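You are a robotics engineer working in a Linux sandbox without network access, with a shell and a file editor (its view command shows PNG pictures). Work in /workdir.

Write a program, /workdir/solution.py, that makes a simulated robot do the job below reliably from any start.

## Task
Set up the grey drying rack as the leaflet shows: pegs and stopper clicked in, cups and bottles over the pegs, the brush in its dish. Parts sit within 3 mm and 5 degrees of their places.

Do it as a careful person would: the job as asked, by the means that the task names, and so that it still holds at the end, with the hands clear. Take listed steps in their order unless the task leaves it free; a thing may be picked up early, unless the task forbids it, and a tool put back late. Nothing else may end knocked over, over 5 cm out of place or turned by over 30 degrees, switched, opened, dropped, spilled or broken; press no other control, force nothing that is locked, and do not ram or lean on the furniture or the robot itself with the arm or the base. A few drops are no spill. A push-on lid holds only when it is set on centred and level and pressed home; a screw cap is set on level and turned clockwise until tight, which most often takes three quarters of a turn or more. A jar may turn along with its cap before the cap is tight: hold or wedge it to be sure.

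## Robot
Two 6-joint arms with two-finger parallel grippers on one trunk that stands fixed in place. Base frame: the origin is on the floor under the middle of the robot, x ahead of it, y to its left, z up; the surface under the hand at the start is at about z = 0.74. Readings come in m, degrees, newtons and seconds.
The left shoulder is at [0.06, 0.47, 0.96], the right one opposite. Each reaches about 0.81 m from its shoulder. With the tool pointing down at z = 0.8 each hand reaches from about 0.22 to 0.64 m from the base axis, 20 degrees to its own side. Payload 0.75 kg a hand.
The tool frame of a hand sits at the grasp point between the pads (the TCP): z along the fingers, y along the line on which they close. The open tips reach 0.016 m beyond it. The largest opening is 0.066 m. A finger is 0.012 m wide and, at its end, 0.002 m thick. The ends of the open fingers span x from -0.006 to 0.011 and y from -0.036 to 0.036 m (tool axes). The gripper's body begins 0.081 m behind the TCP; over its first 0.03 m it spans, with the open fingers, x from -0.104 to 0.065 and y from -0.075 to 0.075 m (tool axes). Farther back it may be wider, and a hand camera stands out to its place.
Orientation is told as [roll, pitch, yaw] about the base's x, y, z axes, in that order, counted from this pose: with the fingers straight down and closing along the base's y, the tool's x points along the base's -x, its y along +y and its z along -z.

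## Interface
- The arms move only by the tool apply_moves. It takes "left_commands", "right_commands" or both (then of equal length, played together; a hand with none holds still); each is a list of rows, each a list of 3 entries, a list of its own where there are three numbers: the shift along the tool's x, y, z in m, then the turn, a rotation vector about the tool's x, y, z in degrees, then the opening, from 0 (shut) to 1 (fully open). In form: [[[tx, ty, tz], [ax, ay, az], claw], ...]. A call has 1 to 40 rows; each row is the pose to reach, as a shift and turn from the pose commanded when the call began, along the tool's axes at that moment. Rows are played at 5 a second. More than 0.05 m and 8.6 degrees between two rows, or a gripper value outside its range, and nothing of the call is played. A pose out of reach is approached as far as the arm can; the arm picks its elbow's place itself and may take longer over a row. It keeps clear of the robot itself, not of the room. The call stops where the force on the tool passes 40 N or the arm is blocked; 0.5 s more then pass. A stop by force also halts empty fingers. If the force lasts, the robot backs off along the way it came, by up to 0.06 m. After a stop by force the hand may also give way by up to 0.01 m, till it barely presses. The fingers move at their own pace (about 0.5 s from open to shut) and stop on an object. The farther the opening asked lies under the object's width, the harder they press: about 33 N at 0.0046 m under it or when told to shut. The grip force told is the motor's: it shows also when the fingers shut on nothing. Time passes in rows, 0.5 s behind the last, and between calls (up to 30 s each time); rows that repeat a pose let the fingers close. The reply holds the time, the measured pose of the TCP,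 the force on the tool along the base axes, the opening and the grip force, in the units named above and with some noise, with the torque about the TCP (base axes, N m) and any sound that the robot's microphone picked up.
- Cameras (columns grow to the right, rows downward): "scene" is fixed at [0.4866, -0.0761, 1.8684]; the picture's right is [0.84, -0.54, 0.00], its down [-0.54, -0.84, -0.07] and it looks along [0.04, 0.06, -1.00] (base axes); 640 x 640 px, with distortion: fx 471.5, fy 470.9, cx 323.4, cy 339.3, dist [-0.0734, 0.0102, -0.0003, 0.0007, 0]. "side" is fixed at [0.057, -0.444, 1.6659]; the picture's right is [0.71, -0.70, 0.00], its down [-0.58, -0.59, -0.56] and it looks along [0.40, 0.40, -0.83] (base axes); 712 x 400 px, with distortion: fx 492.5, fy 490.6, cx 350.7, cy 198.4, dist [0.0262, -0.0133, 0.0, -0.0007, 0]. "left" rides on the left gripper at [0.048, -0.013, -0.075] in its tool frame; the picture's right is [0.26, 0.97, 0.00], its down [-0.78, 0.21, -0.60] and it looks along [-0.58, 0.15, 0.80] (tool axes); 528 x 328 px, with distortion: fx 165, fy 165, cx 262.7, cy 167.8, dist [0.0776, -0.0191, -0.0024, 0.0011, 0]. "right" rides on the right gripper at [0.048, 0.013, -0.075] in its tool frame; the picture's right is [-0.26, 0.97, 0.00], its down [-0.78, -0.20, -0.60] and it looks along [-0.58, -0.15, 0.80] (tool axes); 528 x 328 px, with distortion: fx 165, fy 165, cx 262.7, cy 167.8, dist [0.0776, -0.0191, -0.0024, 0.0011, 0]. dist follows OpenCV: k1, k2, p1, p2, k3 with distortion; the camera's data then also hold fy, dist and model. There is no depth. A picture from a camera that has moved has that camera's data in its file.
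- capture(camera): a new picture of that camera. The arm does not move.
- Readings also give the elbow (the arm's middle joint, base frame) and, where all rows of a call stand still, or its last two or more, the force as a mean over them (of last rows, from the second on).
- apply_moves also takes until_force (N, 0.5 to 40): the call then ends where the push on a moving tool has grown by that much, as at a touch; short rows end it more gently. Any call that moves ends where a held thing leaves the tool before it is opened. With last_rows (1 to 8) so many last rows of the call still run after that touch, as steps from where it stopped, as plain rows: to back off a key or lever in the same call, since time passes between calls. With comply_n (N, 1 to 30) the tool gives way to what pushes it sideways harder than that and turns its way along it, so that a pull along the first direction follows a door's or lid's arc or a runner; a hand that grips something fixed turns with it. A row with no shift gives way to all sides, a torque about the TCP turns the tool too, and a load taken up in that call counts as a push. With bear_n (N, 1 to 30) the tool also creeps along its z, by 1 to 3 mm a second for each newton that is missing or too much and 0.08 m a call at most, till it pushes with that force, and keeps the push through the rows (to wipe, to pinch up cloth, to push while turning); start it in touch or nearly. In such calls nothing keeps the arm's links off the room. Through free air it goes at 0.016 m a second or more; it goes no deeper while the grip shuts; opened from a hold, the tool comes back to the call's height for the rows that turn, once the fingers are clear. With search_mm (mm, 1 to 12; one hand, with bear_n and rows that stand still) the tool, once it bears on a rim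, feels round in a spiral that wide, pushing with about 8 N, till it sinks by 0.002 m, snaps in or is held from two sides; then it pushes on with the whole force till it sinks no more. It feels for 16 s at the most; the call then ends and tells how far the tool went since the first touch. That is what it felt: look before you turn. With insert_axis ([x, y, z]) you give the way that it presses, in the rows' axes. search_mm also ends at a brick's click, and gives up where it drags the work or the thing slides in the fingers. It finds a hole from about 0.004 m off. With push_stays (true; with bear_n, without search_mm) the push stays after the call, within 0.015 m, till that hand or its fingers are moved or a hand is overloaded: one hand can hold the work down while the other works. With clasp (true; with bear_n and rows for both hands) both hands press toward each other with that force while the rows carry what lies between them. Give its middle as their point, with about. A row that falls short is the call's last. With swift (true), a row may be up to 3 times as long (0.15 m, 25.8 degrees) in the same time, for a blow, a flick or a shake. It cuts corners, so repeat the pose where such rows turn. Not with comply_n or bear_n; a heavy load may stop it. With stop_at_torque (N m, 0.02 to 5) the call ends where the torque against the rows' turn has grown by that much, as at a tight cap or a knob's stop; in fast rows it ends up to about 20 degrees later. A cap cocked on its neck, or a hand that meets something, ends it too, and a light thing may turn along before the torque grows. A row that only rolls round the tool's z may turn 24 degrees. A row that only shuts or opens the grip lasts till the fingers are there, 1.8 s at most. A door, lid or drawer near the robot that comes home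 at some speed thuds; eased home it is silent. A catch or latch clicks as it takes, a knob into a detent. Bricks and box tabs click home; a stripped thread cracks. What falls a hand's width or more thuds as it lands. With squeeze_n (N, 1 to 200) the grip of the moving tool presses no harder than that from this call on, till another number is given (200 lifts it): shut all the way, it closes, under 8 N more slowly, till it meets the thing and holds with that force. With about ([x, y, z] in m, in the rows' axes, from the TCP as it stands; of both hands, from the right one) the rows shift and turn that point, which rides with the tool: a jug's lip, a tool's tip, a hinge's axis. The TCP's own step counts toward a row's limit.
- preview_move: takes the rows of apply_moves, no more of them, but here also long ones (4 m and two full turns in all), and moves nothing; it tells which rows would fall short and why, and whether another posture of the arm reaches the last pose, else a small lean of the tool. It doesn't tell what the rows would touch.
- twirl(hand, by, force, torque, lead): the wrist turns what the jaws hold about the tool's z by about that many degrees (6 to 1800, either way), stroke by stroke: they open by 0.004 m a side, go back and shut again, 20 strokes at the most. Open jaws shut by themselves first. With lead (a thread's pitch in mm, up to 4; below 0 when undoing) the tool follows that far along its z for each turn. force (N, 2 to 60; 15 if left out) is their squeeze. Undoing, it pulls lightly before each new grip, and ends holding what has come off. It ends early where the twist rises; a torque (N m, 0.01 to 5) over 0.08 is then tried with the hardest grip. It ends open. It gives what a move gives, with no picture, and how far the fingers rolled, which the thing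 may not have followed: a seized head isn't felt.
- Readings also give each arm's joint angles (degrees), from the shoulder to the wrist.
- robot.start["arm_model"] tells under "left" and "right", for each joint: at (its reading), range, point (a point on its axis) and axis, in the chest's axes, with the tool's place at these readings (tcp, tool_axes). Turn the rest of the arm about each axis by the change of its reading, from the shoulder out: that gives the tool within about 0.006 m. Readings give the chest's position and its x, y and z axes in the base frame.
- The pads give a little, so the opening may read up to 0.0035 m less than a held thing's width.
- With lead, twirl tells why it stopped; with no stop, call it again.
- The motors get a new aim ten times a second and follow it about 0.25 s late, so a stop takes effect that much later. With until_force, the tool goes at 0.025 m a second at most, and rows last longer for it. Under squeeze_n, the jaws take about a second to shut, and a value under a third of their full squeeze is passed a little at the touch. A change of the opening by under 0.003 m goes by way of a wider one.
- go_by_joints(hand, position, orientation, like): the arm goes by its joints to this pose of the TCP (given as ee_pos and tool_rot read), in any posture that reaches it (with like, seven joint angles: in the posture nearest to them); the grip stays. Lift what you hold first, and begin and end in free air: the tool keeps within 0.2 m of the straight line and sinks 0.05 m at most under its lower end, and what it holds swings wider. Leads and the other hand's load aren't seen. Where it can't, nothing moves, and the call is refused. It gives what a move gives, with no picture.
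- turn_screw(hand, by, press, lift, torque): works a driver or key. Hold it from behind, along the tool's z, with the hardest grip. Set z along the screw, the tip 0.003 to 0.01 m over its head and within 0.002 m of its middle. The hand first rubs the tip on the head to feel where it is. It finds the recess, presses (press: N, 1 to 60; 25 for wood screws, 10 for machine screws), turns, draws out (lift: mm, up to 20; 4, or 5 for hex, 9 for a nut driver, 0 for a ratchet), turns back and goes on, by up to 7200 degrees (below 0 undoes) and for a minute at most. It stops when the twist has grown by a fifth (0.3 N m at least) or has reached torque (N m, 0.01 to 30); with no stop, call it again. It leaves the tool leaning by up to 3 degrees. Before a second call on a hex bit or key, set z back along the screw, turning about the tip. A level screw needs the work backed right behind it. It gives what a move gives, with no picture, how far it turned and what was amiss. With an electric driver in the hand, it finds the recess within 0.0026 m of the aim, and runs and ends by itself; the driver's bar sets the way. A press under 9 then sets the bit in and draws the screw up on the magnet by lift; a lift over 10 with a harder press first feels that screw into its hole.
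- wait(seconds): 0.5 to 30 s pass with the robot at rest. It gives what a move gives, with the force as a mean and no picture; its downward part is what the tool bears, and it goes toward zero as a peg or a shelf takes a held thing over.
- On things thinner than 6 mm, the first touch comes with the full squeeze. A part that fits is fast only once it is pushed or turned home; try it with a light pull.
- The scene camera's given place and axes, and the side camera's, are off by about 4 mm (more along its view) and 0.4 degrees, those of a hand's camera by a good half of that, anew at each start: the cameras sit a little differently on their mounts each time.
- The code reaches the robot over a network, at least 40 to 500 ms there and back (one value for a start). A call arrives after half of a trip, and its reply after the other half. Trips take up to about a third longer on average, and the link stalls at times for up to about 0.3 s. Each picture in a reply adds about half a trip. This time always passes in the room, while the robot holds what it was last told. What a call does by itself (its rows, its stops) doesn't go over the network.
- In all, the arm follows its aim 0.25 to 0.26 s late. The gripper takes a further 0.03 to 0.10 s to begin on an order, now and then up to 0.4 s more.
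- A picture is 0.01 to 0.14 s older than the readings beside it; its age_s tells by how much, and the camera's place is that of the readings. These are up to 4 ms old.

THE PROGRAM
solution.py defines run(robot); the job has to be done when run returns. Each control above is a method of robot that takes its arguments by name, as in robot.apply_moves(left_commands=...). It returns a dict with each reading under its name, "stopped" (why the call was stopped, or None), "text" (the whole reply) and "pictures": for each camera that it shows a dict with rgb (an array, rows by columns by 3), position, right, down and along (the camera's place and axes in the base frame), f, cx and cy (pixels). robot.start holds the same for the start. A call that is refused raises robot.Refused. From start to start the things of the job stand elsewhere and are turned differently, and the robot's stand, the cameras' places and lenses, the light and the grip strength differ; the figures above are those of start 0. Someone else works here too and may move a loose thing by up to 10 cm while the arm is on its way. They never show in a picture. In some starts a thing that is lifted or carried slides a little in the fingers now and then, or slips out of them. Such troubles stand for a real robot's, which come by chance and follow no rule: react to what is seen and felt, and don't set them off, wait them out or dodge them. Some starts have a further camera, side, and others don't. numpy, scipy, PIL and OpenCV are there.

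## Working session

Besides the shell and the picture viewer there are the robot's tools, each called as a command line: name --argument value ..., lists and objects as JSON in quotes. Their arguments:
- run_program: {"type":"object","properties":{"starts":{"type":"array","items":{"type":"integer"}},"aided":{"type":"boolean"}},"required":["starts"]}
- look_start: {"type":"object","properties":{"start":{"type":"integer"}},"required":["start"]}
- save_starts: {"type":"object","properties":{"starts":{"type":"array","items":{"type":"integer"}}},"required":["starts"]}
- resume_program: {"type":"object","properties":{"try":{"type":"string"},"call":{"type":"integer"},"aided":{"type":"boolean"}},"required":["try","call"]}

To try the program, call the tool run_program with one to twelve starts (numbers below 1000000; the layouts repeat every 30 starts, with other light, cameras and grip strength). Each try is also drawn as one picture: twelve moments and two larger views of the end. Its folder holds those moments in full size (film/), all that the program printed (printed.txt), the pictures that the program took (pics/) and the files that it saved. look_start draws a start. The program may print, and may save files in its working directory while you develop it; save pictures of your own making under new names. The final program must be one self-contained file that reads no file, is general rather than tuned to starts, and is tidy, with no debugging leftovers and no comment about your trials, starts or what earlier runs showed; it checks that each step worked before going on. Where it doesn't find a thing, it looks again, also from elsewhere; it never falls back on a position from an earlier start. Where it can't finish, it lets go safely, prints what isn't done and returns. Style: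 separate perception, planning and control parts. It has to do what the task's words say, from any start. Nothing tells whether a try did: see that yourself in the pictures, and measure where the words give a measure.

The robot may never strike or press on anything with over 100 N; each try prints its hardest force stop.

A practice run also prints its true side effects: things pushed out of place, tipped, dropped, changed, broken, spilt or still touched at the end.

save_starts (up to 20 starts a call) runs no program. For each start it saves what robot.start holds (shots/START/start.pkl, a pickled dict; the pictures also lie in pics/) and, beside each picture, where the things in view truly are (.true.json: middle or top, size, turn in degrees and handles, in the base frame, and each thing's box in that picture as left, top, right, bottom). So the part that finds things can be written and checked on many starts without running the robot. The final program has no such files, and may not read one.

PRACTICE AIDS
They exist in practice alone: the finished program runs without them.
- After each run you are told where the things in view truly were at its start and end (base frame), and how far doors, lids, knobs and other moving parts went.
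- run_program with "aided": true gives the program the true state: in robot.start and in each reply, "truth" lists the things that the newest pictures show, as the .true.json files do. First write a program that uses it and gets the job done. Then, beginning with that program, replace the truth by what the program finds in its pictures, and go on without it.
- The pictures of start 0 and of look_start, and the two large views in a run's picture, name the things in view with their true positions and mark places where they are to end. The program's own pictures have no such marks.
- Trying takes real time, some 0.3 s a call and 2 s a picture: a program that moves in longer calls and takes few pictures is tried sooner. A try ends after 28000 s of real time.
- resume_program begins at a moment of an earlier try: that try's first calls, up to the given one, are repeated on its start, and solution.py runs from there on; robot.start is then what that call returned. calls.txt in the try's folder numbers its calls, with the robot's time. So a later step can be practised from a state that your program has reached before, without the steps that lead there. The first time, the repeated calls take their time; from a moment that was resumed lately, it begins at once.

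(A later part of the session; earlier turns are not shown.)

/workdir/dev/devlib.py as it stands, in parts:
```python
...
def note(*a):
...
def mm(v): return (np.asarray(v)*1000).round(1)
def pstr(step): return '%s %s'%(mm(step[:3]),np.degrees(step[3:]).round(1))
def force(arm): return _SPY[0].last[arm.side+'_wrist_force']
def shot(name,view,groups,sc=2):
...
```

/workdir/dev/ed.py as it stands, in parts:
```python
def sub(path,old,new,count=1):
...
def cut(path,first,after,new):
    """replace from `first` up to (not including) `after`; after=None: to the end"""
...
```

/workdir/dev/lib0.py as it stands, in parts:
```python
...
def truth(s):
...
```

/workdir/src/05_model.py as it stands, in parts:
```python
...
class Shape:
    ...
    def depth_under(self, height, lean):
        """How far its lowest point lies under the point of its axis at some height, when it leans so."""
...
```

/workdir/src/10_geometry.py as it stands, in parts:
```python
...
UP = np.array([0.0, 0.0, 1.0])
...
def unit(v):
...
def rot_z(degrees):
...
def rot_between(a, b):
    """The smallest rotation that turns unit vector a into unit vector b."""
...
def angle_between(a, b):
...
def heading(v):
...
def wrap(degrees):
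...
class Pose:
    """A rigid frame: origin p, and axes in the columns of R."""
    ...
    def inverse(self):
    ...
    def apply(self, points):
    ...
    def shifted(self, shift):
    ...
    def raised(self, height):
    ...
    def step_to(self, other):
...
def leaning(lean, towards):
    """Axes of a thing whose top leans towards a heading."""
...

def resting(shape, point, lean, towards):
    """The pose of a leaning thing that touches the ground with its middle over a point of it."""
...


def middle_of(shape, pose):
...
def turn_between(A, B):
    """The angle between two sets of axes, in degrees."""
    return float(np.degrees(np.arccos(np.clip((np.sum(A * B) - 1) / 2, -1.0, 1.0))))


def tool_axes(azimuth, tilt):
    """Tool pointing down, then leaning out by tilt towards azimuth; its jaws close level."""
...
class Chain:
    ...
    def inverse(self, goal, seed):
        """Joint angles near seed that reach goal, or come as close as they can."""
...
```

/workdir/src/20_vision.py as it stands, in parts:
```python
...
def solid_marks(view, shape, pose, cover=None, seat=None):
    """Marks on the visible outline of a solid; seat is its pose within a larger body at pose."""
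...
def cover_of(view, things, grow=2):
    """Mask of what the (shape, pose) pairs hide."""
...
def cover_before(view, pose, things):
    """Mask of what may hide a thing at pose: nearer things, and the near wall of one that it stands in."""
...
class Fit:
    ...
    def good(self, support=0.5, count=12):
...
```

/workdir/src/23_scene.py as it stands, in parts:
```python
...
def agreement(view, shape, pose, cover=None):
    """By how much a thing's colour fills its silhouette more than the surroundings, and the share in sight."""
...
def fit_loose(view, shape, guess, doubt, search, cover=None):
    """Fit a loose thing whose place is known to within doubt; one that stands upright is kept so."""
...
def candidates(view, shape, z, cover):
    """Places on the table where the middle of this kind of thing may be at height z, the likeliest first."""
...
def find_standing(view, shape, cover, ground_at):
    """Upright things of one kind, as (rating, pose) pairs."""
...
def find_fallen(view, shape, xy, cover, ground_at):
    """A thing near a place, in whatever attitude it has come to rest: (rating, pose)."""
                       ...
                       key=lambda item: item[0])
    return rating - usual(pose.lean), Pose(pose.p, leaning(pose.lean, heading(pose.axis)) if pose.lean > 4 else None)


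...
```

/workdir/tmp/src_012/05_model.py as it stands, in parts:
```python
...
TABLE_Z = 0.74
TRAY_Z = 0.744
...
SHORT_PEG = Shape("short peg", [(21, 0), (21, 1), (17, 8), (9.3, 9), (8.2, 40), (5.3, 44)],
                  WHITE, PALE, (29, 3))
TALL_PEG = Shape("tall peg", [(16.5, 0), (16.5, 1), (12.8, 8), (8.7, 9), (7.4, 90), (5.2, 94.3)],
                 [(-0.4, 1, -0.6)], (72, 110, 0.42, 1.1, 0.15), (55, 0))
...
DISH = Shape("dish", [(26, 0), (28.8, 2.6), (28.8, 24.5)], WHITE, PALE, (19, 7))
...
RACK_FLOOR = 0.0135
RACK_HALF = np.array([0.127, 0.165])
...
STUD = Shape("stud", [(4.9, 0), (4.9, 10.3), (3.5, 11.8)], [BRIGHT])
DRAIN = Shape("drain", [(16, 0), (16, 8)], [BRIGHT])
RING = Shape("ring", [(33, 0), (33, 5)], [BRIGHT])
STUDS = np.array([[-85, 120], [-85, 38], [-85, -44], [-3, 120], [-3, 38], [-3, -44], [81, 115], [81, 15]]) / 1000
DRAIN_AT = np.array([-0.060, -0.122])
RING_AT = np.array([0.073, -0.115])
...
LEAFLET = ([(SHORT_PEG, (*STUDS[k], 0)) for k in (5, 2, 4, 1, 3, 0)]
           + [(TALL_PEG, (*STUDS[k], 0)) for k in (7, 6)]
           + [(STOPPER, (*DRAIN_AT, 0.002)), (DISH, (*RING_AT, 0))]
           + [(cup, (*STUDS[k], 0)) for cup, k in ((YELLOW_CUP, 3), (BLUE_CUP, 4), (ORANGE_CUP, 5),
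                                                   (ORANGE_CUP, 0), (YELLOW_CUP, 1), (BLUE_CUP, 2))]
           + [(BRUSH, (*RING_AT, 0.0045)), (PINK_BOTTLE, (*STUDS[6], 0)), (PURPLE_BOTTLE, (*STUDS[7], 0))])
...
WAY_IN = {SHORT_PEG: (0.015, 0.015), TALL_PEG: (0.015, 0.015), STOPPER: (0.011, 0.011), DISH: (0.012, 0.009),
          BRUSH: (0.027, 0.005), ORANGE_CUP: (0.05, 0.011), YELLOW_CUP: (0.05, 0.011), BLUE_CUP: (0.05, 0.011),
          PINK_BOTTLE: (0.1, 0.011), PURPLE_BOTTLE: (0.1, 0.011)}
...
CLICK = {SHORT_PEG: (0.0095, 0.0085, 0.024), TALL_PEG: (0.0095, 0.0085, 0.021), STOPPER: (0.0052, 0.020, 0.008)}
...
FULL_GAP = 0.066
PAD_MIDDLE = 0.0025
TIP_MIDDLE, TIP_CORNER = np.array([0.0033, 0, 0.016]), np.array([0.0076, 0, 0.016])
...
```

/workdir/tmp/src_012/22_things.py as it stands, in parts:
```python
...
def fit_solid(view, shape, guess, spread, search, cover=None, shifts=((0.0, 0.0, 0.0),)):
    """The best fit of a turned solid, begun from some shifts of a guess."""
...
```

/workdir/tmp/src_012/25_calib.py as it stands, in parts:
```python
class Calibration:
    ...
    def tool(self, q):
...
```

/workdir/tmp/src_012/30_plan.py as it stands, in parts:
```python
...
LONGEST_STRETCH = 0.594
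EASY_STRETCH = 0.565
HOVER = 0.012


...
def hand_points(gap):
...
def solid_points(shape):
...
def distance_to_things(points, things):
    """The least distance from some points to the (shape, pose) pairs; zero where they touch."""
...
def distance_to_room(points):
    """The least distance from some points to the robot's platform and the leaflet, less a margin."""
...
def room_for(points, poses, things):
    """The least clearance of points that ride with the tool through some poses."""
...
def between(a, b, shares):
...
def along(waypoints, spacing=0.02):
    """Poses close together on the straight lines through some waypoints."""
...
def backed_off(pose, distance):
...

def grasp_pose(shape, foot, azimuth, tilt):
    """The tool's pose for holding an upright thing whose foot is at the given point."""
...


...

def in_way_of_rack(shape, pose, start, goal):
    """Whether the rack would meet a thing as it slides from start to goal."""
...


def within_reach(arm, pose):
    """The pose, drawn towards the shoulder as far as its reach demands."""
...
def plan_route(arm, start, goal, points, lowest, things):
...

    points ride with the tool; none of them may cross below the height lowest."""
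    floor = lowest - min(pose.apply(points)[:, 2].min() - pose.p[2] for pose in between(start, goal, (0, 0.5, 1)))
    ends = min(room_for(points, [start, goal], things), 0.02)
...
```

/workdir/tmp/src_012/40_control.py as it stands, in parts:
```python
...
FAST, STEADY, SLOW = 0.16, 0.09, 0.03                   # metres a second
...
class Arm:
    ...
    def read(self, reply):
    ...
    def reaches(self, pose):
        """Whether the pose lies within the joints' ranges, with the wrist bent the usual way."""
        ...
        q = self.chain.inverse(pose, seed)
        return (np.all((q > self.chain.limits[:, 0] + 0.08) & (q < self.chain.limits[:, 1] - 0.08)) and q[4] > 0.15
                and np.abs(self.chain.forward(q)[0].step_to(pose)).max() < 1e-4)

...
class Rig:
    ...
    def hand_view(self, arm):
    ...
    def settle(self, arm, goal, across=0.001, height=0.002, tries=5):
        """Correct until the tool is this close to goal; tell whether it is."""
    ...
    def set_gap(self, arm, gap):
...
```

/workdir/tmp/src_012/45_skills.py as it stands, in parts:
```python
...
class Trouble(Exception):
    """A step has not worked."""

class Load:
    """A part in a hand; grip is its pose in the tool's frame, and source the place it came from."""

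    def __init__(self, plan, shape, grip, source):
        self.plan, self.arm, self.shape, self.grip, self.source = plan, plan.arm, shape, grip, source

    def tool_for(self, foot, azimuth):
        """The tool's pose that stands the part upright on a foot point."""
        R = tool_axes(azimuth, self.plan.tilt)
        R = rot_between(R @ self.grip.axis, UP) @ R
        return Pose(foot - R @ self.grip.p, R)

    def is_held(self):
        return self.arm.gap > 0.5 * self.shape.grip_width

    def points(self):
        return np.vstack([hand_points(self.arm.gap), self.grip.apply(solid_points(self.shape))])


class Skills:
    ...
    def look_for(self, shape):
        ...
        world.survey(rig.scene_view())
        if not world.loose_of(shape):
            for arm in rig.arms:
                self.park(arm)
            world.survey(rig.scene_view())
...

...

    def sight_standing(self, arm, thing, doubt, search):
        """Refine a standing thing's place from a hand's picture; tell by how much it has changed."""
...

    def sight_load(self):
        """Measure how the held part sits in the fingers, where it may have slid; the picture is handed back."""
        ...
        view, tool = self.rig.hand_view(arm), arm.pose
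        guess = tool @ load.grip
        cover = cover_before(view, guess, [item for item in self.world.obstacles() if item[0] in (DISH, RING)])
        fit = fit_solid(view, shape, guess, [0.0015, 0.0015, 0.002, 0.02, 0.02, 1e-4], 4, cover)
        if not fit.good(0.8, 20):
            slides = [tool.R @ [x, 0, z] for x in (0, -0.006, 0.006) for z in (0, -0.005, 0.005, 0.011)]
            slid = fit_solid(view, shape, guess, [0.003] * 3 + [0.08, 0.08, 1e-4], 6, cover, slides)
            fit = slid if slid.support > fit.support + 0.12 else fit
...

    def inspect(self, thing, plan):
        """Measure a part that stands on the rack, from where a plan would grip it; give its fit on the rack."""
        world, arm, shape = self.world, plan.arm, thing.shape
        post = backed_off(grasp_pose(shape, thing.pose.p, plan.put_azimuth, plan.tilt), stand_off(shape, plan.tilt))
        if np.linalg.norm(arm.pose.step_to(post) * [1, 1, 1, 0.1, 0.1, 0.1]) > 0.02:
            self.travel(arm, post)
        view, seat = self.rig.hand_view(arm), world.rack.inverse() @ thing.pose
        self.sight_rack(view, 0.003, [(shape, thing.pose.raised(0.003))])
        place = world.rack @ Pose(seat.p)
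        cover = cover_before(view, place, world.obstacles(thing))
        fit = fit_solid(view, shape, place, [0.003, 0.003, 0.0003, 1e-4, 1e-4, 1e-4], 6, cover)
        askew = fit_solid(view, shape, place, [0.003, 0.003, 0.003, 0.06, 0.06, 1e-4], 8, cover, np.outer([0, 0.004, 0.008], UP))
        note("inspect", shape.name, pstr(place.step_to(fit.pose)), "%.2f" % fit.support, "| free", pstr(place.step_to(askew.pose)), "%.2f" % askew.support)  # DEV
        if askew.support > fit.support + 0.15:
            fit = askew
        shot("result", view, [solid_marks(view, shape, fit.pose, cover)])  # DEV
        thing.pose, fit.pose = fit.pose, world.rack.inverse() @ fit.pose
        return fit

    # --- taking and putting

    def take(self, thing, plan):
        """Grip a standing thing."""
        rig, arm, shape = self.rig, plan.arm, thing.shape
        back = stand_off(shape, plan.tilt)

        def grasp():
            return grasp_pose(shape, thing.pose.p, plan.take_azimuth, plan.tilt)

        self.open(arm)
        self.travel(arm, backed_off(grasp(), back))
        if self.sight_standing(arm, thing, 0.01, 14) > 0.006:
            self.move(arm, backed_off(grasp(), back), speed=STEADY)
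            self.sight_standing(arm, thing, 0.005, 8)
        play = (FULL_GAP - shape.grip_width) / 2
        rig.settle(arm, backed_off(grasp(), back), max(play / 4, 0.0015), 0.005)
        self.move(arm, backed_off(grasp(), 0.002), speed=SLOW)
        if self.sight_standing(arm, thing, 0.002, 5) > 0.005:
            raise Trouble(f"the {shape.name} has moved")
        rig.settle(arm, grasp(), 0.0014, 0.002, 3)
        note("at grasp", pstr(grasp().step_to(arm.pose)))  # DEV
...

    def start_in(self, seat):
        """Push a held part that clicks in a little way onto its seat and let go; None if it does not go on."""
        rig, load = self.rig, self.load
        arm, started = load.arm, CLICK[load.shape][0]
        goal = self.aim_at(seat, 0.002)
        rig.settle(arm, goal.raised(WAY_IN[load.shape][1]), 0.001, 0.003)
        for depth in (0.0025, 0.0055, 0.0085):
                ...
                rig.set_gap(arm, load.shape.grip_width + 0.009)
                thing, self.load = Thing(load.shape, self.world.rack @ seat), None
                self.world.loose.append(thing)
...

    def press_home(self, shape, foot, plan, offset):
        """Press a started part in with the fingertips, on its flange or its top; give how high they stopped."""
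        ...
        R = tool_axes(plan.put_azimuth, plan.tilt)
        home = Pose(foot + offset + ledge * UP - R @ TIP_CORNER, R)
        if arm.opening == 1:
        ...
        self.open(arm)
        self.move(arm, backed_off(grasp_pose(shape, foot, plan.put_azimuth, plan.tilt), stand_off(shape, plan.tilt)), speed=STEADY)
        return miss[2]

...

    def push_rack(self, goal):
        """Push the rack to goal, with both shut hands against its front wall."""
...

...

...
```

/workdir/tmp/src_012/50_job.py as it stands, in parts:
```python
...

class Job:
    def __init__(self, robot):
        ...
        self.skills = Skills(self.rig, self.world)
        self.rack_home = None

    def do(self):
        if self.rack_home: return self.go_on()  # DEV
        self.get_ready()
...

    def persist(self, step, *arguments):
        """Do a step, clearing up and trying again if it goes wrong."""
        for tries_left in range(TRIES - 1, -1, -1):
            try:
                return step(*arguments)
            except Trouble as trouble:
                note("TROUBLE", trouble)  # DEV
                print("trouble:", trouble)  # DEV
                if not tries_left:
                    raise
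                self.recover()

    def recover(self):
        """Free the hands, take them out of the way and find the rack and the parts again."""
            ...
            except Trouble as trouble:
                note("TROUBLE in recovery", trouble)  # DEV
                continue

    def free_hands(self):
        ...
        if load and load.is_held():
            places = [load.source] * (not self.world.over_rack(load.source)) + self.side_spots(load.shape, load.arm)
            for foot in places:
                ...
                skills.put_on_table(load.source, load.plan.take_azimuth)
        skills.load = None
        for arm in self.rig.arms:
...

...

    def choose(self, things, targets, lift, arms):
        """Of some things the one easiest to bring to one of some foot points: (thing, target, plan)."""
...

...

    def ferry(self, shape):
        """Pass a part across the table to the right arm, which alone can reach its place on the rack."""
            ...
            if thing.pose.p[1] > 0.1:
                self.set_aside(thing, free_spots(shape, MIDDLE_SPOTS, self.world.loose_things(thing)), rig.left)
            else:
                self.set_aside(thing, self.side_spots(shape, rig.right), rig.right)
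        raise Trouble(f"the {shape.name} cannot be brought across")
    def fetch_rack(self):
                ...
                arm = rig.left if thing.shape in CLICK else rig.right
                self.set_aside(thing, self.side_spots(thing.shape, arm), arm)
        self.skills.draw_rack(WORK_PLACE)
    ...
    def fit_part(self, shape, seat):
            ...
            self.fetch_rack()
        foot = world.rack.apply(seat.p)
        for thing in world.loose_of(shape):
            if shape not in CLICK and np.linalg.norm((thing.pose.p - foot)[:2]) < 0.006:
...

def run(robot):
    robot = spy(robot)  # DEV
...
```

```bash
cd /workdir && cat > src/27_world.py <<'EOF'
class Thing:
    """A loose part, where it was last seen."""

    def __init__(self, shape, pose):
        self.shape, self.pose = shape, pose

    @property
    def fallen(self):
        return self.pose.lean > 1

    @property
    def middle(self):
        return middle_of(self.shape, self.pose)


class World:
    """What is known of the table: the rack, what is on it, and the parts still loose."""

    def __init__(self):
        self.rack = None
        self.fitted = []
        self.loose = []
        self.vacated = []       # parts as they stood before they were taken
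        self.dismissed = []     # what seemed to be a part, but was not there at a closer look

    def on_rack(self):
        """The (shape, pose on the rack) of all that can be seen standing on it."""
        layers = [(STUD, on_rack(xy)) for xy in STUDS] + [(DRAIN, on_rack(DRAIN_AT)), (RING, on_rack(RING_AT))] + self.fitted
        return [(shape, seat) for k, (shape, seat) in enumerate(layers)
                if not any(np.linalg.norm((seat.p - other.p)[:2]) < 0.01 and above.radius > shape.radius
                           for above, other in layers[k + 1:])]

    def place_of(self, seat):
        """The pose of an upright part on a seat of the rack."""
        return Pose(self.rack.apply(seat.p))

    def loose_things(self, but=None):
        return [(thing.shape, thing.pose) for thing in self.loose if thing is not but]

    def obstacles(self, but=None):
        return [(shape, self.place_of(seat)) for shape, seat in self.on_rack()] + self.loose_things(but)

    def over_rack(self, points, margin=0.0):
        local = (np.asarray(points)[..., :2] - self.rack.p[:2]) @ self.rack.R[:2, :2]
        return np.all(np.abs(local) < RACK_HALF + margin, -1)

    def ground_at(self, points):
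        """The height of the rack's floor, a tray or the table under some points."""
        points = np.asarray(points)
        on_tray = (points[..., 0] > 0.39) & (np.abs(points[..., 1]) > 0.19)
        return np.where(self.over_rack(points), TABLE_Z + RACK_FLOOR, np.where(on_tray, TRAY_Z, TABLE_Z))

    def steps_left(self):
        return [(shape, Pose(place)) for shape, place in LEAFLET
                if not any(shape is other and np.linalg.norm(place - seat.p) < 0.02 for other, seat in self.fitted)]

    def loose_of(self, shape):
        """The loose parts of a kind; of these only the ones on the rack or fallen, if there are any."""
        things = sorted((thing for thing in self.loose if thing.shape is shape), key=lambda thing: thing.pose.p[0])
        return [thing for thing in things if self.over_rack(thing.middle) or thing.fallen][:1] or things

    def fit(self, thing, seat):
        self.loose.remove(thing)
        self.fitted.append((thing.shape, seat))

    def unfit(self, shape, seat):
        """Count a fitted part as loose again."""
        self.fitted = [item for item in self.fitted if item[1] is not seat]
        self.loose.append(Thing(shape, self.place_of(seat)))

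    def dismiss(self, thing):
        self.loose.remove(thing)
        self.dismissed.append(thing)

    def survey(self, view, adding=False):
        """Find the loose parts afresh in a picture, keeping those that it cannot show, or only add to them."""
        missing = [shape for shape, _ in self.steps_left()]
        covers = {shape: cover_of(view, [(other, self.place_of(seat)) for other, seat in self.fitted
                                         if other.colour == shape.colour or other not in (SHORT_PEG, TALL_PEG, DISH)], 1)
                  for shape in missing}
        kept = [(100.0 if adding else 0.1, thing) for thing in self.loose if thing.shape in covers
                and (adding or agreement(view, thing.shape, thing.pose, covers[thing.shape])[1] < 0.7)]
        self.loose = []
        self._admit(missing, kept + [(rating, Thing(shape, pose)) for shape, cover in covers.items()
                                     for rating, pose in find_standing(view, shape, cover, self.ground_at)])
        for shape in dict.fromkeys(missing):
            cover = covers[shape] | cover_of(view, self.loose_things(), 1)
            found = [find_fallen(view, shape, xy, cover, self.ground_at)
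                     for xy in candidates(view, shape, TRAY_Z + shape.radius, cover)[:4]]
            self._admit(missing, [(rating, Thing(shape, pose)) for rating, pose in found])

    def _admit(self, missing, found):
        """Of some (rating, thing) pairs take in the best, as far as such parts are missing and have room."""
        for rating, thing in sorted(found, key=lambda item: -item[0] * item[1].shape.radius ** 2):
            apart = lambda other: np.linalg.norm((thing.middle - other.middle)[:2])
            if (rating > 0 and thing.shape in missing
                    and all(apart(other) > 0.01 for other in self.dismissed if other.shape is thing.shape)
                    and all(apart(other) > (0.01 if thing.fallen else thing.shape.radius + other.shape.radius - 0.008)
                            for other in self.loose)):
                missing.remove(thing.shape)
                self.loose.append(thing)
EOF
python - <<'EOF'
exec(open('/workdir/dev/ed.py').read())
cut('30_plan.py','def grasp_pose(','def in_way_of_rack','''def grasp_pose(shape, pose, azimuth, tilt):
    """The tool's pose for holding a thing; azimuth and tilt are counted in the thing's own frame."""
    R = pose.R @ tool_axes(azimuth, tilt)
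    depth = max(shape.grip_depth, 0.0195 - shape.depth_under(shape.grip_height, pose.lean))
    return Pose(pose.p + shape.grip_height * pose.axis - R @ [PAD_MIDDLE, 0, depth], R)


def stand_off(shape, tilt):
    """How far back from its grasp the fingertips are clear of a thing."""
    c, s = np.cos(np.radians(tilt)), np.sin(np.radians(tilt))
    end = shape.height - shape.grip_height if c > 0 else shape.grip_height
    return 0.018 - shape.grip_depth + min((end + 0.014) / max(abs(c), 0.01), (shape.radius + 0.014) / max(abs(s), 0.01))


def easy_axes(arm, point, swing=0):
    """The attitude in which an arm most easily holds its tool at a point, swung round by some degrees."""
    return tool_axes(heading(point - arm.chain.shoulder) + swing, EASY_TILT)


class Transfer:
    """How one arm takes a thing to a target pose."""

    def __init__(self, arm, tilt, take_azimuth, put_azimuth, target, cost=0.0):
        self.arm, self.tilt, self.take_azimuth, self.put_azimuth = arm, tilt, take_azimuth, put_azimuth
        self.target, self.cost = target, cost


class GraspPlanner:
    """Finds ways to handle one part among the others; swing varies them from one attempt to the next."""

    TILTS = sorted(range(-150, 151, 5), key=lambda tilt: abs(tilt - EASY_TILT))
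    AZIMUTHS = np.arange(-180, 180, 15)
    SPINS = np.array([rot_z(azimuth) for azimuth in AZIMUTHS])

    def __init__(self, world, shape, thing=None, swing=0):
        self.world, self.shape, self.swing = world, shape, swing
        self.things, self.points = world.obstacles(thing), hand_points(FULL_GAP)

    def clear_of_ground(self, tool):
        placed = tool.apply(self.points)
        return np.all(placed[:, 2] - self.world.ground_at(placed) > 0.0025 - 0.1 * self.points[:, 2])

    def best_azimuth(self, arm, pose, tilt, lift, bound=np.inf, least_tilt=-15):
        """The cheapest way to hold the part at a pose with this tilt: (cost, azimuth), or None if none is under bound."""
        first = 0 if pose.lean > 1 else heading(pose.p - arm.chain.shoulder)
        axes = pose.R @ self.SPINS @ tool_axes(first, tilt)
        turn, swung = (turn_between(axes, easy_axes(arm, pose.p, swing)) for swing in (0, self.swing))
        pitch, roll = np.degrees(np.arctan2(-axes[:, 2, 0], -axes[:, 2, 2])), 57.3 * axes[:, 2, 1]
        costs = (swung / 45) ** 2 + ((pitch - EASY_TILT) / 36) ** 2 + (roll / 15) ** 2
        costs[(turn > 136) | (pitch < least_tilt - 1) | (pitch > 61) | (np.abs(roll) > 35)] = np.inf
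        best = None
        for cost, azimuth in sorted(zip(costs, first + self.AZIMUTHS)):
            if cost >= bound:
                break
            grasp = grasp_pose(self.shape, pose, azimuth, tilt)
            poses = [grasp, backed_off(grasp, stand_off(self.shape, tilt) / 2), grasp.raised(lift)]
            stretch = max(map(arm.stretch, poses))
            if stretch > LONGEST_STRETCH or not self.clear_of_ground(grasp) or not arm.reaches(grasp):
                continue
            room = room_for(self.points, poses, self.things)
            cost += (max(stretch - EASY_STRETCH, 0) / 0.02) ** 2 + (max(0.016 - room, 0) / 0.006) ** 2
            if room > 0.003 and cost < bound:
                best, bound = (cost, azimuth), cost
        return best

    def transfer(self, arms, source, targets, lift=0.03):
        """The cheapest Transfer from a pose to one of some others, or None; lift is how far it is lowered at the end."""
        best, bound = None, np.inf
        for arm, tilt in ((arm, tilt) for arm in arms for tilt in self.TILTS):
            take = self.best_azimuth(arm, source, tilt, 0.05, bound, -35 if source.lean > 1 else -15)
            for target in targets if take else ():
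                put = self.best_azimuth(arm, target, tilt, lift, bound - take[0])
                if put:
                    bound = take[0] + put[0]
                    best = Transfer(arm, tilt, take[1], put[1], target, bound)
        return best

    def has_room(self, pose, room):
        points = pose.apply(solid_points(self.shape))
        return (distance_to_things(points, self.things) > room and distance_to_room(points) > 0
                and not self.world.over_rack(points, 0.012).any())

    def free_spots(self, spots):
        """Upright poses at those of some places on the table that are well clear of everything."""
        return [pose for pose in (Pose([x, y, TABLE_Z]) for x, y in spots) if self.has_room(pose, 0.035)]

    def any_spots(self):
        """Upright poses where parts as wide as this one have stood before, and on the bare table."""
        vacated = [thing.pose for thing in self.world.vacated[::-1] if thing.shape.radius >= self.shape.radius]
        return [pose for pose in vacated if self.has_room(pose, 0.012)][:5] + self.free_spots(TABLE_SPOTS)

    def righting(self, arms, source):
        """A Transfer that stands a fallen part up, or lets it go so nearly upright that it rights itself."""
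        spots = self.any_spots()
        return self.transfer(arms, source, spots) or self.transfer(arms, source, [
            resting(self.shape, spot.p, self.shape.tipping_lean / 2, heading(spot.p - arm.chain.shoulder) + turn)
            for spot in spots for arm in arms for turn in (0, -45, 45)])

    def laying_ready(self, arms, source):
        """A Transfer that lays a fallen part down so that a second grip can right it."""
        for turn, spot in ((turn, spot) for turn in (0, -45, 45, -90, 90) for spot in self.any_spots()):
            arm = min(arms, key=lambda arm: np.linalg.norm(spot.p - arm.chain.shoulder))
            target = resting(self.shape, spot.p, self.shape.lying_lean, heading(spot.p - arm.chain.shoulder) + turn)
            plan = self.has_room(target, 0.025) and self.transfer(arms, source, [target])
            if plan and self.righting([arm], target):
                return plan
        return None

    def looks(self, arms, pose):
        """Up to three (arm, tool pose) pairs for a slanting look at the part, each from another side."""
        middle, looks = middle_of(self.shape, pose), []
        arms = sorted(arms, key=lambda arm: np.linalg.norm(middle - arm.chain.shoulder))
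        for arm, turn in ((arm, turn) for arm in arms for turn in (0, -40, 40)):
            for tilt, away in ((25, 0.08), (45, 0.08), (10, 0.1), (25, 0.14), (45, 0.14)):
                R = tool_axes(heading(middle - arm.chain.shoulder) + self.swing + turn, tilt)
                look = Pose(middle - R @ [0.015, 0, away + self.shape.height / 3], R)
                if arm.stretch(look) < LONGEST_STRETCH and arm.reaches(look) and room_for(self.points, [look], self.things) > 0.012:
                    looks.append((arm, look))
                    break
        return looks[:3]


''')
sub('30_plan.py','''HOVER = 0.012
''','''EASY_TILT = 18
HOVER = 0.012
MIDDLE_SPOTS = [(0.29, y) for y in (0.0, -0.04, 0.04, -0.07, 0.07)]
SIDE_SPOTS = np.array([(0.31, 0.29), (0.31, 0.39), (0.26, 0.26), (0.33, 0.48)])
TABLE_SPOTS = [*SIDE_SPOTS, *SIDE_SPOTS * [1, -1], (0.29, 0.0), (0.215, 0.0)]
''')
cut('30_plan.py','''    floor = lowest - min(''',None,'''    legs = [start, goal]
    halfway = between(start, goal, [0.5])[0]
    if turn_between(halfway.R, easy_axes(arm, halfway.p)) > 125:    # the wrist cannot roll round that way
        legs.insert(1, Pose(halfway.p, easy_axes(arm, halfway.p)))
    floor = lowest - min(pose.apply(points)[:, 2].min() - pose.p[2] for pose in [start] + along(legs, 0.05))
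    ends = min(room_for(points, [start, goal], things), 0.02)
    best, best_room = None, -1.0
    for height in floor + np.arange(0, 0.21, 0.015):
        over = [within_reach(arm, pose.raised(max(height - pose.p[2], 0))) for pose in legs]
        crossing = along(over)
        away = [pose for pose in crossing if min(np.linalg.norm(pose.p - end.p) for end in (over[0], over[-1])) > 0.04]
        room = min(room_for(points, over + crossing, things) + 0.02 - ends, room_for(points, away, things) if away else 1)
        if room > best_room + 0.001:
            best, best_room = over + [goal], room
        if room > 0.018:
            break
    return best
''')
sub('10_geometry.py','''    """The angle between two sets of axes, in degrees."""
    return float(np.degrees(np.arccos(np.clip((np.sum(A * B) - 1) / 2, -1.0, 1.0))))''','''    """The angle between sets of axes, in degrees."""
    return np.degrees(np.arccos(np.clip((np.sum(A * B, (-2, -1)) - 1) / 2, -1.0, 1.0)))''')
sub('40_control.py','''        return (np.all((q > self.chain.limits[:, 0] + 0.08) & (q < self.chain.limits[:, 1] - 0.08)) and q[4] > 0.15
                and np.abs(''','''        return (np.all((q > self.chain.limits[:, 0] + 0.08) & (q < self.chain.limits[:, 1] - 0.08))
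                and abs(q[3]) < np.pi / 2 and q[4] > 0.15 and np.abs(''')
EOF
grep -h " take " runs/012_start*/log.txt | awk '{n=$4; if($5!~/^\[/) n=n"_"$5; s=$(NF-1); c[n]++; if(s<0.75) l[n]++; if(m[n]==""||s<m[n]) m[n]=s} END{for(k in c) print k,c[k],l[k]+0,m[k]}'
python - <<'EOF'
exec(open('/workdir/dev/lib0.py').read())
for s in range(30):
    for t in truth(s):
        if 'rack' in t['name']: print(s, np.round(t['centre'],3), round(wrap(t['yaw']+90),1), end=' | ')
EOF
```

```text
yellow_cup 40 8 0.58
short_peg 96 0 0.84
dish 50 2 0.06
pink_bottle 30 0 0.91
stopper 27 7 0.47
tall_peg 32 4 0.66
orange_cup 57 6 0.32
brush 67 10 0.65
purple_bottle 18 0 0.82
blue_cup 34 0 0.79
0 [0.53 0.02 0.75] 0.0 | 1 [0.56 0.02 0.75] -4.0 | 2 [0.53 0.01 0.75] -1.0 | 3 [0.53 0.   0.75] 2.0 | 4 [0.57 0.02 0.75] 4.0 | 5 [0.53 0.01 0.75] 3.0 | 6 [0.53 0.01 0.75] -5.0 | 7 [0.57 0.   0.75] 2.0 | 8 [0.54 0.01 0.75] -1.0 | 9 [ 0.57 -0.01  0.75] 0.0 | 10 [0.53 0.   0.75] -3.0 | 11 [0.52 0.01 0.75] 0.0 | 12 [0.54 0.01 0.75] 5.0 | 13 [0.56 0.   0.75] 1.0 | 14 [0.52 0.01 0.75] -2.0 | 15 [0.56 0.02 0.75] -3.0 | 16 [0.53 0.01 0.75] -6.0 | 17 [0.56 0.01 0.75] 0.0 | 18 [0.53 0.01 0.75] -5.0 | 19 [0.55 0.02 0.75] 0.0 | 20 [0.53 0.01 0.75] 4.0 | 21 [0.57 0.01 0.75] -3.0 | 22 [0.56 0.01 0.75] -5.0 | 23 [0.51 0.02 0.75] -3.0 | 24 [0.52 0.02 0.75] -2.0 | 25 [0.57 0.02 0.75] 2.0 | 26 [0.53 0.02 0.75] 0.0 | 27 [0.56 0.02 0.75] -2.0 | 28 [0.58 0.01 0.75] 0.0 | 29 [0.53 0.01 0.75] 5.0 | 
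```

```bash
cd /workdir && python - <<'EOF'
exec(open('/workdir/dev/ed.py').read())
F='45_skills.py'
cut(F,'class Load:','    def is_held(self):','''class Load:
    """A part in a hand; grip is its pose in the tool's frame."""

    def __init__(self, plan, shape, grip):
        self.plan, self.arm, self.shape, self.grip = plan, plan.arm, shape, grip

    @property
    def pose(self):
        return self.arm.pose @ self.grip

    def tool_for(self, target):
        """The tool's pose that brings the part to a target pose."""
        R = target.R @ tool_axes(self.plan.put_azimuth, self.plan.tilt)
        R = rot_between(R @ self.grip.axis, target.axis) @ R
        return Pose(target.p - R @ self.grip.p, R)

''')
sub(F,'''        if not world.loose_of(shape):
            raise Trouble(f"the {shape.name} is not in sight")''','''        if not world.loose_of(shape):
            world.dismissed.clear()
            raise Trouble(f"the {shape.name} is not in sight")''')
cut(F,'    def sight_standing(','    def sight_load(','''    def recognise(self, arm, thing, doubtful=False):
        """Find a loose thing near its supposed place in a hand's picture, however it lies; tell whether it is there."""
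        world, shape, view = self.world, thing.shape, self.rig.hand_view(arm)
        cover = cover_before(view, thing.pose, world.obstacles(thing))
        fit = fit_loose(view, shape, thing.pose, 0.01, 14, cover)
        note("take", shape.name, pstr(thing.pose.step_to(fit.pose)), "%.2f" % fit.support, fit.count)  # DEV
        if doubtful or not fit.good(0.75, 20):
            hidden = cover | cover_of(view, [item for item in world.obstacles(thing) if item[0].colour == shape.colour])
            rating, pose = find_fallen(view, shape, thing.middle[:2], hidden, world.ground_at)
            other = fit_loose(view, shape, pose, 0.003, 0, cover)
            note("or", mm(pose.p), "lean %.0f to %.0f" % (pose.lean, heading(pose.axis)), "rating %.2f support %.2f" % (rating, other.support))  # DEV
            if rating > 0 and other.support > fit.support + (0.0 if doubtful else 0.15):
                fit = other
        shot("take", view, [solid_marks(view, shape, fit.pose, cover)])  # DEV
        if fit.good(0.45, 20):
            thing.pose = untwisted(fit.pose)
        return fit.good(0.45, 20)

    def examine(self, thing, looks):
        """Find out from close by how a thing lies, by two of some (arm, tool pose) looks."""
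        seen = 0
        for arm, look in looks:
            self.open(arm)
            self.travel(arm, look)
            seen += self.recognise(arm, thing, doubtful=True)
            if seen == 2:
                break
        if not seen:
            self.world.dismiss(thing)
            raise Trouble(f"the {thing.shape.name} is not where it seemed to be")

    def follow(self, arm, thing, doubt, search):
        """Refine a loose thing's pose from a hand's picture; tell by how much its place has changed."""
        view, shape, before = self.rig.hand_view(arm), thing.shape, thing.middle
        cover = cover_before(view, thing.pose, self.world.obstacles(thing))
        fit = fit_loose(view, shape, thing.pose, doubt, search, cover)
        note("take", shape.name, pstr(thing.pose.step_to(fit.pose)), "%.2f" % fit.support, fit.count)  # DEV
        shot("take", view, [solid_marks(view, shape, fit.pose, cover)])  # DEV
        if not fit.good(0.45, 20):
            raise Trouble(f"the {shape.name} is not where it was")
        thing.pose = Pose(fit.pose.p, rot_between(thing.pose.axis, fit.pose.axis) @ thing.pose.R)
        return np.linalg.norm(thing.middle - before)

''')
sub(F,'''        guess = tool @ load.grip
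''','''        guess = load.pose
''')
sub(F,'[0.0015, 0.0015, 0.002, 0.02, 0.02, 1e-4], 4, cover)','[0.0015, 0.0015, 0.002] + [0.02] * 3, 4, cover)')
sub(F,'[0.003] * 3 + [0.08, 0.08, 1e-4], 6, cover, slides)','[0.003] * 3 + [0.08] * 3, 6, cover, slides)')
cut(F,'    def inspect(self','    def start_in(','''    def inspect(self, thing, plan):
        """Measure a part that stands on the rack, from where a plan would grip it; give its fit on the rack."""
        world, arm, shape = self.world, plan.arm, thing.shape
        post = backed_off(grasp_pose(shape, Pose(thing.pose.p), plan.put_azimuth, plan.tilt), stand_off(shape, plan.tilt))
        if np.linalg.norm(arm.pose.step_to(post) * [1, 1, 1, 0.1, 0.1, 0.1]) > 0.02:
            self.travel(arm, post)
        view, seat = self.rig.hand_view(arm), world.rack.inverse() @ thing.pose
        self.sight_rack(view, 0.003, [(shape, thing.pose.raised(0.003))])
        place = world.place_of(seat)
        cover = cover_before(view, place, world.obstacles(thing))
        fit = fit_solid(view, shape, place, [0.003, 0.003, 0.0003] + [1e-4] * 3, 6, cover)
        askew = fit_solid(view, shape, place, [0.003] * 3 + [0.06, 0.06, 1e-4], 8, cover, np.outer([0, 0.004, 0.008], UP))
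        note("inspect", shape.name, pstr(place.step_to(fit.pose)), "%.2f" % fit.support, "| free", pstr(place.step_to(askew.pose)), "%.2f" % askew.support)  # DEV
        if askew.support > fit.support + 0.15:
            fit = askew
        shot("result", view, [solid_marks(view, shape, fit.pose, cover)])  # DEV
        if not fit.good(0.4, 20):
            raise Trouble(f"the {shape.name} is not on its place")
        thing.pose = untwisted(fit.pose)
        return world.rack.inverse() @ fit.pose

    # --- taking and putting

    def take(self, thing, plan):
        """Grip a loose thing; tell whether it has, or has found it lying otherwise than the plan supposed."""
        rig, arm, shape, supposed = self.rig, plan.arm, thing.shape, thing.pose
        back = stand_off(shape, plan.tilt)

        def grasp():
            return grasp_pose(shape, thing.pose, plan.take_azimuth, plan.tilt)

        self.open(arm)
        self.travel(arm, backed_off(grasp(), back))
        if not self.recognise(arm, thing):
            self.world.dismiss(thing)
            raise Trouble(f"the {shape.name} is not where it was")
        shift = np.linalg.norm(thing.pose.p - supposed.p)
        if shift > 0.02 or angle_between(thing.pose.axis, supposed.axis) > (15 if supposed.lean > 1 else 1):
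            return False
        thing.pose.R = rot_between(supposed.axis, thing.pose.axis) @ supposed.R
        if shift > 0.006:
            self.move(arm, backed_off(grasp(), back), speed=STEADY)
            self.follow(arm, thing, 0.005, 8)
        play = (FULL_GAP - shape.grip_width) / 2
        rig.settle(arm, backed_off(grasp(), back), max(play / 4, 0.0015), 0.005)
        self.move(arm, backed_off(grasp(), 0.002), speed=SLOW)
        if self.follow(arm, thing, 0.002, 5) > 0.005:
            raise Trouble(f"the {shape.name} has moved")
        rig.settle(arm, grasp(), 0.0014, 0.002, 3)
        note("at grasp", pstr(grasp().step_to(arm.pose)))  # DEV
        rig.set_gap(arm, 0.0)
        note("gap", mm(arm.gap), "expected", mm(shape.grip_width), pstr(grasp().step_to(arm.pose)))  # DEV
        if not -0.006 < arm.gap - shape.grip_width < 0.004:
            raise Trouble(f"the fingers have not closed on the {shape.name}")
        grip = arm.pose.inverse() @ thing.pose
        grip.p[1] -= (grip.p + shape.grip_height * grip.axis)[1]
        self.world.vacate(thing)
        self.load = Load(plan, shape, grip)
        return True

    def lift_clear(self):
        """Lift the held part off the table, or clear of what it may stand over on the rack."""
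        load = self.load
        rise = TRAY_Z + 0.02 - load.pose.apply(solid_points(load.shape))[:, 2].min()
        if self.world.over_rack(load.pose.p):
            rise += WAY_IN[load.shape][0]
        if rise > 0:
            self.move(load.arm, within_reach(load.arm, load.arm.pose.raised(rise)), speed=STEADY)
        fault(self, "lifted")  # DEV

    def aim_at(self, seat, doubt):
        """Measure the held part against the rack; give the tool's pose that puts it on its seat."""
        load = self.load
        self.sight_rack(self.sight_load(), doubt, [(load.shape, load.pose)])
        return load.tool_for(self.world.place_of(seat))

    def bring_over(self, seat):
        """Carry the held part over its seat and lower it until it is nearly there."""
        load = self.load
        arm, (lift, near) = load.arm, WAY_IN[load.shape]
        self.travel(arm, load.tool_for(self.world.place_of(seat)).raised(lift + HOVER))
        fault(self, "over")  # DEV
        goal = self.aim_at(seat, 0.004)
        self.move(arm, Pose([*goal.p[:2], arm.pose.p[2]], goal.R), goal.raised(near), speed=2 * SLOW)

    def set_down(self, goal, across=0.0007, highest=0.005):
        """Lower the held part until the tool is at goal, let go and draw back; the part is handed back."""
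        load, arm, shape = self.load, self.load.arm, self.load.shape
        self.rig.settle(arm, goal.raised(0.0012), across, 0.0015, 6)
        note("set down", pstr(goal.step_to(arm.pose)), force(arm))  # DEV
        if not load.is_held():
            raise Trouble(f"the {shape.name} is not in the hand")
        if arm.pose.p[2] > goal.p[2] + highest:
            raise Trouble(f"the {shape.name} does not go down")
        self.open(arm)
        note("released", pstr(goal.step_to(arm.pose)))  # DEV
        pose = untwisted(goal @ load.grip)
        if pose.lean < shape.tipping_lean:
            pose = Pose(pose.p - shape.depth_under(0, pose.lean) * UP)
        thing, self.load = Thing(shape, pose), None
        self.world.loose.append(thing)
        self.move(arm, backed_off(arm.pose, stand_off(shape, load.plan.tilt)), speed=2 * SLOW)
        return thing

    def put_on_table(self):
        """Carry the held part to its plan's target and set it down there; the part is handed back."""
        load = self.load
        self.lift_clear()
        self.travel(load.arm, load.tool_for(load.plan.target).raised(HOVER + 0.008))
        self.sight_load()
        return self.set_down(load.tool_for(load.plan.target), 0.004, HOVER)

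''')
sub(F,'''    def start_in(self, seat):
        """Push a held part that clicks in a little way onto its seat and let go; None if it does not go on."""
''','''    def start_in(self, seat, offset):
        """Push a held part that clicks in a little way onto its seat and let go; None if it does not go on."""
''')
sub(F,'''        goal = self.aim_at(seat, 0.002)
        rig.settle(arm, goal.raised(WAY_IN''','''        goal = self.aim_at(seat, 0.002).shifted(offset)
        rig.settle(arm, goal.raised(WAY_IN''')
sub(F,'Thing(load.shape, self.world.rack @ seat), None','Thing(load.shape, self.world.place_of(seat)), None')
sub(F,'''    def press_home(self, shape, foot, plan, offset):''','''    def press_home(self, shape, place, plan, offset):''')
sub(F,'''home = Pose(foot + offset + ledge''','''home = Pose(place.p + offset + ledge''')
sub(F,'''        self.move(arm, backed_off(grasp_pose(shape, foot, plan.put_azimuth, plan.tilt), stand_off(shape, plan.tilt)), speed=STEADY)
''','''        grasp = grasp_pose(shape, place, plan.put_azimuth, plan.tilt)
        self.move(arm, backed_off(grasp, stand_off(shape, plan.tilt)), speed=STEADY)
''')
cut(F,'    def push_rack(',None,'''    def push_rack(self, shift):
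        """Push the rack along in one slow stroke, the open fingers of one hand against its front wall."""
        rig, world, arm = self.rig, self.world, self.rig.left

        def against(gap):
            R = tool_axes(world.rack.yaw, 5)
            return Pose(world.rack.apply([-RACK_HALF[0] - 0.0095 - gap, 0.033, -0.007]) - R @ TIP_MIDDLE, R)

        self.open(arm)
        self.travel(arm, against(0.016).raised(0.03))
        self.sight_rack(rig.hand_view(arm), 0.004)
        rig.settle(arm, against(0.01), 0.002, 0.0015)
        note("push from", pstr(against(0).step_to(arm.pose)), force(arm))  # DEV
        rig.move(arm, against(0).shifted(shift), speed=0.025, free=False)
        note("pushed", mm(shift), pstr(against(0).shifted(shift).step_to(arm.pose)), force(arm))  # DEV
        self.move(arm, arm.pose.shifted([-0.025, 0, 0.004]), arm.pose.shifted([-0.04, 0, 0.07]), speed=STEADY)
        world.rack = world.rack.shifted(shift)
        self.park(arm)
        self.locate_rack()
''')
sub('27_world.py','''    def dismiss(self, thing):''','''    def vacate(self, thing):
        """A part has been taken up; where it stood upright on the table there is now a known free spot."""
        self.loose.remove(thing)
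        if not thing.fallen and not self.over_rack(thing.pose.p):
            self.vacated.append(thing)

    def dismiss(self, thing):''')
sub('10_geometry.py','''def resting(shape,''','''def untwisted(pose):
    """The pose of a turned solid without any twist about its axis; a lean too small to be sure of is dropped."""
    return Pose(pose.p, leaning(pose.lean, heading(pose.axis)) if pose.lean > 4 else None)


def resting(shape,''')
sub('23_scene.py','''    return rating - usual(pose.lean), Pose(pose.p, leaning(pose.lean, heading(pose.axis)) if pose.lean > 4 else None)''','''    return rating - usual(pose.lean), untwisted(pose)''')

J='50_job.py'
cut(J,'MIDDLE_SPOTS =','class Job:','''PLACING = (0.0016, 0.0018, 0.002, 0.0023)       # how far off its seat a part may be, at each further look
CHECKING = (0.0024, 0.0018, 0.002, 0.0023)
SWINGS = (0, 0, 30, -30, 55, -55)               # how far the grasps are varied at each attempt


''')
sub(J,'''        self.rack_home = None

    def do''','''        self.rack_home = None
        self.swing = 0

    def do''')
cut(J,'    def persist(','    def recover(','''    def persist(self, step, *arguments):
        """Do a step, clearing up and trying again a little differently if it goes wrong."""
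        for attempt, self.swing in enumerate(SWINGS, 1):
            try:
                return step(*arguments)
            except Trouble as trouble:
                note("TROUBLE", trouble)  # DEV
                if attempt == len(SWINGS):
                    raise
                print(f"Trying again, because {trouble}.")
                self.recover()

''')
sub(J,'''                note("TROUBLE in recovery", trouble)  # DEV
                continue
''','''                note("TROUBLE in recovery", trouble)  # DEV
                print(f"Clearing up again, because {trouble}.")
''')
cut(J,'''            places = [load.source]''','''        skills.load = None''','''            planner = GraspPlanner(self.world, load.shape)
            for spot in planner.any_spots():
                way = planner.best_azimuth(load.arm, spot, load.plan.tilt, 0.03)
                if way:
                    load.plan.target, load.plan.put_azimuth = spot, way[1]
                    break
            skills.put_on_table()
''')
cut(J,'    def choose(','    def ferry(','''    # --- moving parts about

    def planner(self, thing):
        return GraspPlanner(self.world, thing.shape, thing, self.swing)

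    def choose(self, things, targets, lift, arms):
        """Of some upright things the one easiest to bring to one of some targets: (thing, plan or None)."""
        chosen, best = things[0], None
        for thing in things:
            plan = self.planner(thing).transfer(arms, thing.pose, targets, lift)
            if plan and (not best or plan.cost < best.cost):
                chosen, best = thing, plan
            if best and best.cost < 2:
                break
        if best: note("PLAN", chosen.shape.name, mm(chosen.pose.p), best.arm.side, best.tilt, round(best.take_azimuth), round(best.put_azimuth), "cost %.1f" % best.cost)  # DEV
        return chosen, best

    def pick(self, things, targets, lift, arms):
        """Grip the one of some things that is easiest to bring to a target, first righting or shifting it if need be."""
        for _ in range(6):
            if things[0].fallen:
                things = [self.right(things[0])]
                continue
            thing, plan = self.choose(things, targets, lift, arms)
            if not plan:
                thing = self.relay(thing, targets, lift, arms)
            elif self.skills.take(thing, plan):
                return plan
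            things = [thing]
        raise Trouble(f"the {things[0].shape.name} cannot be picked up")

    def right(self, thing):
        """Stand a fallen part up or, where that takes two grips, lay it ready; it is handed back."""
        arms, planner = self.rig.arms, self.planner(thing)
        self.skills.examine(thing, planner.looks(arms, thing.pose))
        if not thing.fallen:
            return thing
        return self.carry(thing, planner.righting(arms, thing.pose) or planner.laying_ready(arms, thing.pose))

    def relay(self, thing, targets, lift, arms):
        """Bring a part to a spot from which it can be taken to one of the targets; it is handed back."""
        planner = self.planner(thing)
        spots = [spot for spot in planner.any_spots() if planner.transfer(arms, spot, targets, lift)]
        return self.carry(thing, planner.transfer(self.rig.arms, thing.pose, spots))

    def carry(self, thing, plan):
        if not plan:
            raise Trouble(f"there is no way to move the {thing.shape.name}")
        note("CARRY", thing.shape.name, mm(thing.pose.p), "lean %.0f to %.0f" % (thing.pose.lean, heading(thing.pose.axis)), plan.arm.side, plan.tilt, round(plan.take_azimuth), round(plan.put_azimuth), mm(plan.target.p), "lean %.0f cost %.1f" % (plan.target.lean, plan.cost))  # DEV
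        return self.skills.put_on_table() if self.skills.take(thing, plan) else thing

    def set_aside(self, thing, spots, arm):
        self.pick([thing], self.planner(thing).free_spots(spots), 0.03, [arm])
        self.skills.put_on_table()

''')
sub(J,'''                self.set_aside(thing, free_spots(shape, MIDDLE_SPOTS, self.world.loose_things(thing)), rig.left)
            else:
                self.set_aside(thing, self.side_spots(shape, rig.right), rig.right)''','''                self.set_aside(thing, MIDDLE_SPOTS, rig.left)
            else:
                self.set_aside(thing, SIDE_SPOTS * [1, -1], rig.right)''')
sub(J,'self.set_aside(thing, self.side_spots(thing.shape, arm), arm)','self.set_aside(thing, SIDE_SPOTS * [1, arm.sign], arm)')
cut(J,'        foot = world.rack.apply(seat.p)\n','def run(robot)','''        place = world.place_of(seat)
        for thing in world.loose:
            if thing.shape is shape and shape not in CLICK and np.linalg.norm((thing.pose.p - place.p)[:2]) < 0.006:
                if thing.pose.lean < 20:
                    return self.set_right(thing, seat, None, CHECKING)
        plan = self.pick(skills.look_for(shape), [place], WAY_IN[shape][0] + HOVER, self.rig.arms)
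        skills.lift_clear()
        skills.bring_over(seat)
        if shape in CLICK:
            self.click_in(shape, seat, plan)
        else:
            self.set_right(skills.set_down(skills.aim_at(seat, 0.002)), seat, plan, PLACING)

    def click_in(self, shape, seat, plan):
        world, skills = self.world, self.skills
        self.rig.clicked = False
        for reach in (0.0, 0.0, -0.0025, 0.0025):
            thing = skills.start_in(seat, rot_z(plan.put_azimuth) @ [reach, 0, 0])
            if thing:
                break
        else:
            raise Trouble(f"the {shape.name} does not go on")
        offset = np.zeros(3)
        for _ in range(4):
            height = skills.press_home(shape, world.place_of(seat), plan, offset)
            if self.rig.clicked:
                return world.fit(thing, seat)
            seen = skills.inspect(thing, plan)
            if abs(height) < 0.001 and seen.lean < 1 and np.linalg.norm(seen.p - seat.p) < 0.001:
                return world.fit(thing, seat)
            offset = -0.003 * unit(world.rack.R @ seen.axis * [1, 1, 0]) * (seen.lean > 1)
        raise Trouble(f"the {shape.name} does not click in")

    def set_right(self, thing, seat, plan, tolerances):
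        """Check a part that stands at its seat, and shift it until it sits right."""
        world, skills, shape = self.world, self.skills, thing.shape
        if not plan or plan.tilt > 30 or shape.height > 0.1:
            plan = self.planner(thing).transfer(self.rig.arms, Pose(thing.pose.p), [world.place_of(seat)], 0.005)
        if not plan:
            raise Trouble(f"there is no way to reach the {shape.name}")
        for look, tolerance in enumerate(tolerances, 1):
            seen = skills.inspect(thing, plan)
            miss = seen.p - seat.p
            note("RESULT", shape.name, mm(miss), "lean %.1f" % seen.lean)  # DEV
            if np.hypot(*miss[:2]) < tolerance and miss[2] < 0.002 and seen.lean < 3:
                return world.fit(thing, Pose([*seen.p[:2], seat.p[2]]))
            take_azimuth = plan.put_azimuth - thing.pose.yaw
            if look < len(tolerances) and skills.take(thing, Transfer(plan.arm, plan.tilt, take_azimuth, plan.put_azimuth, plan.target)):
                skills.move(plan.arm, plan.arm.pose.raised(0.005), speed=SLOW)
                thing = skills.set_down(skills.aim_at(seat, 0.0015))
        raise Trouble(f"the {shape.name} does not sit right")

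    def check_all(self):
        """Look once more at each part that only stands on the rack, in case a later one has shifted it."""
        world = self.world
        for shape, seat in [(shape, seat) for shape, seat in world.fitted if shape not in CLICK and shape is not DISH]:
            world.unfit(shape, seat)
            self.assemble()

    def return_rack(self):
        """Push the rack back, as far as needed: each centimetre may shift what stands on it."""
        way = self.rack_home.p - self.world.rack.p
        if np.linalg.norm(way) > 0.04:
            self.skills.push_rack(way - 0.02 * unit(way))
        if np.linalg.norm(self.rack_home.p - self.world.rack.p) > 0.04:
            raise Trouble("the rack is not back in its place")


''')
EOF
cat >> dev/devlib.py <<'EOF'

FAULTS={}
def fault(skills,where): pass
EOF
python dev/build.py final && python dev/names.py
```

```text
2126 lines
long lines [1232, 2098]
```

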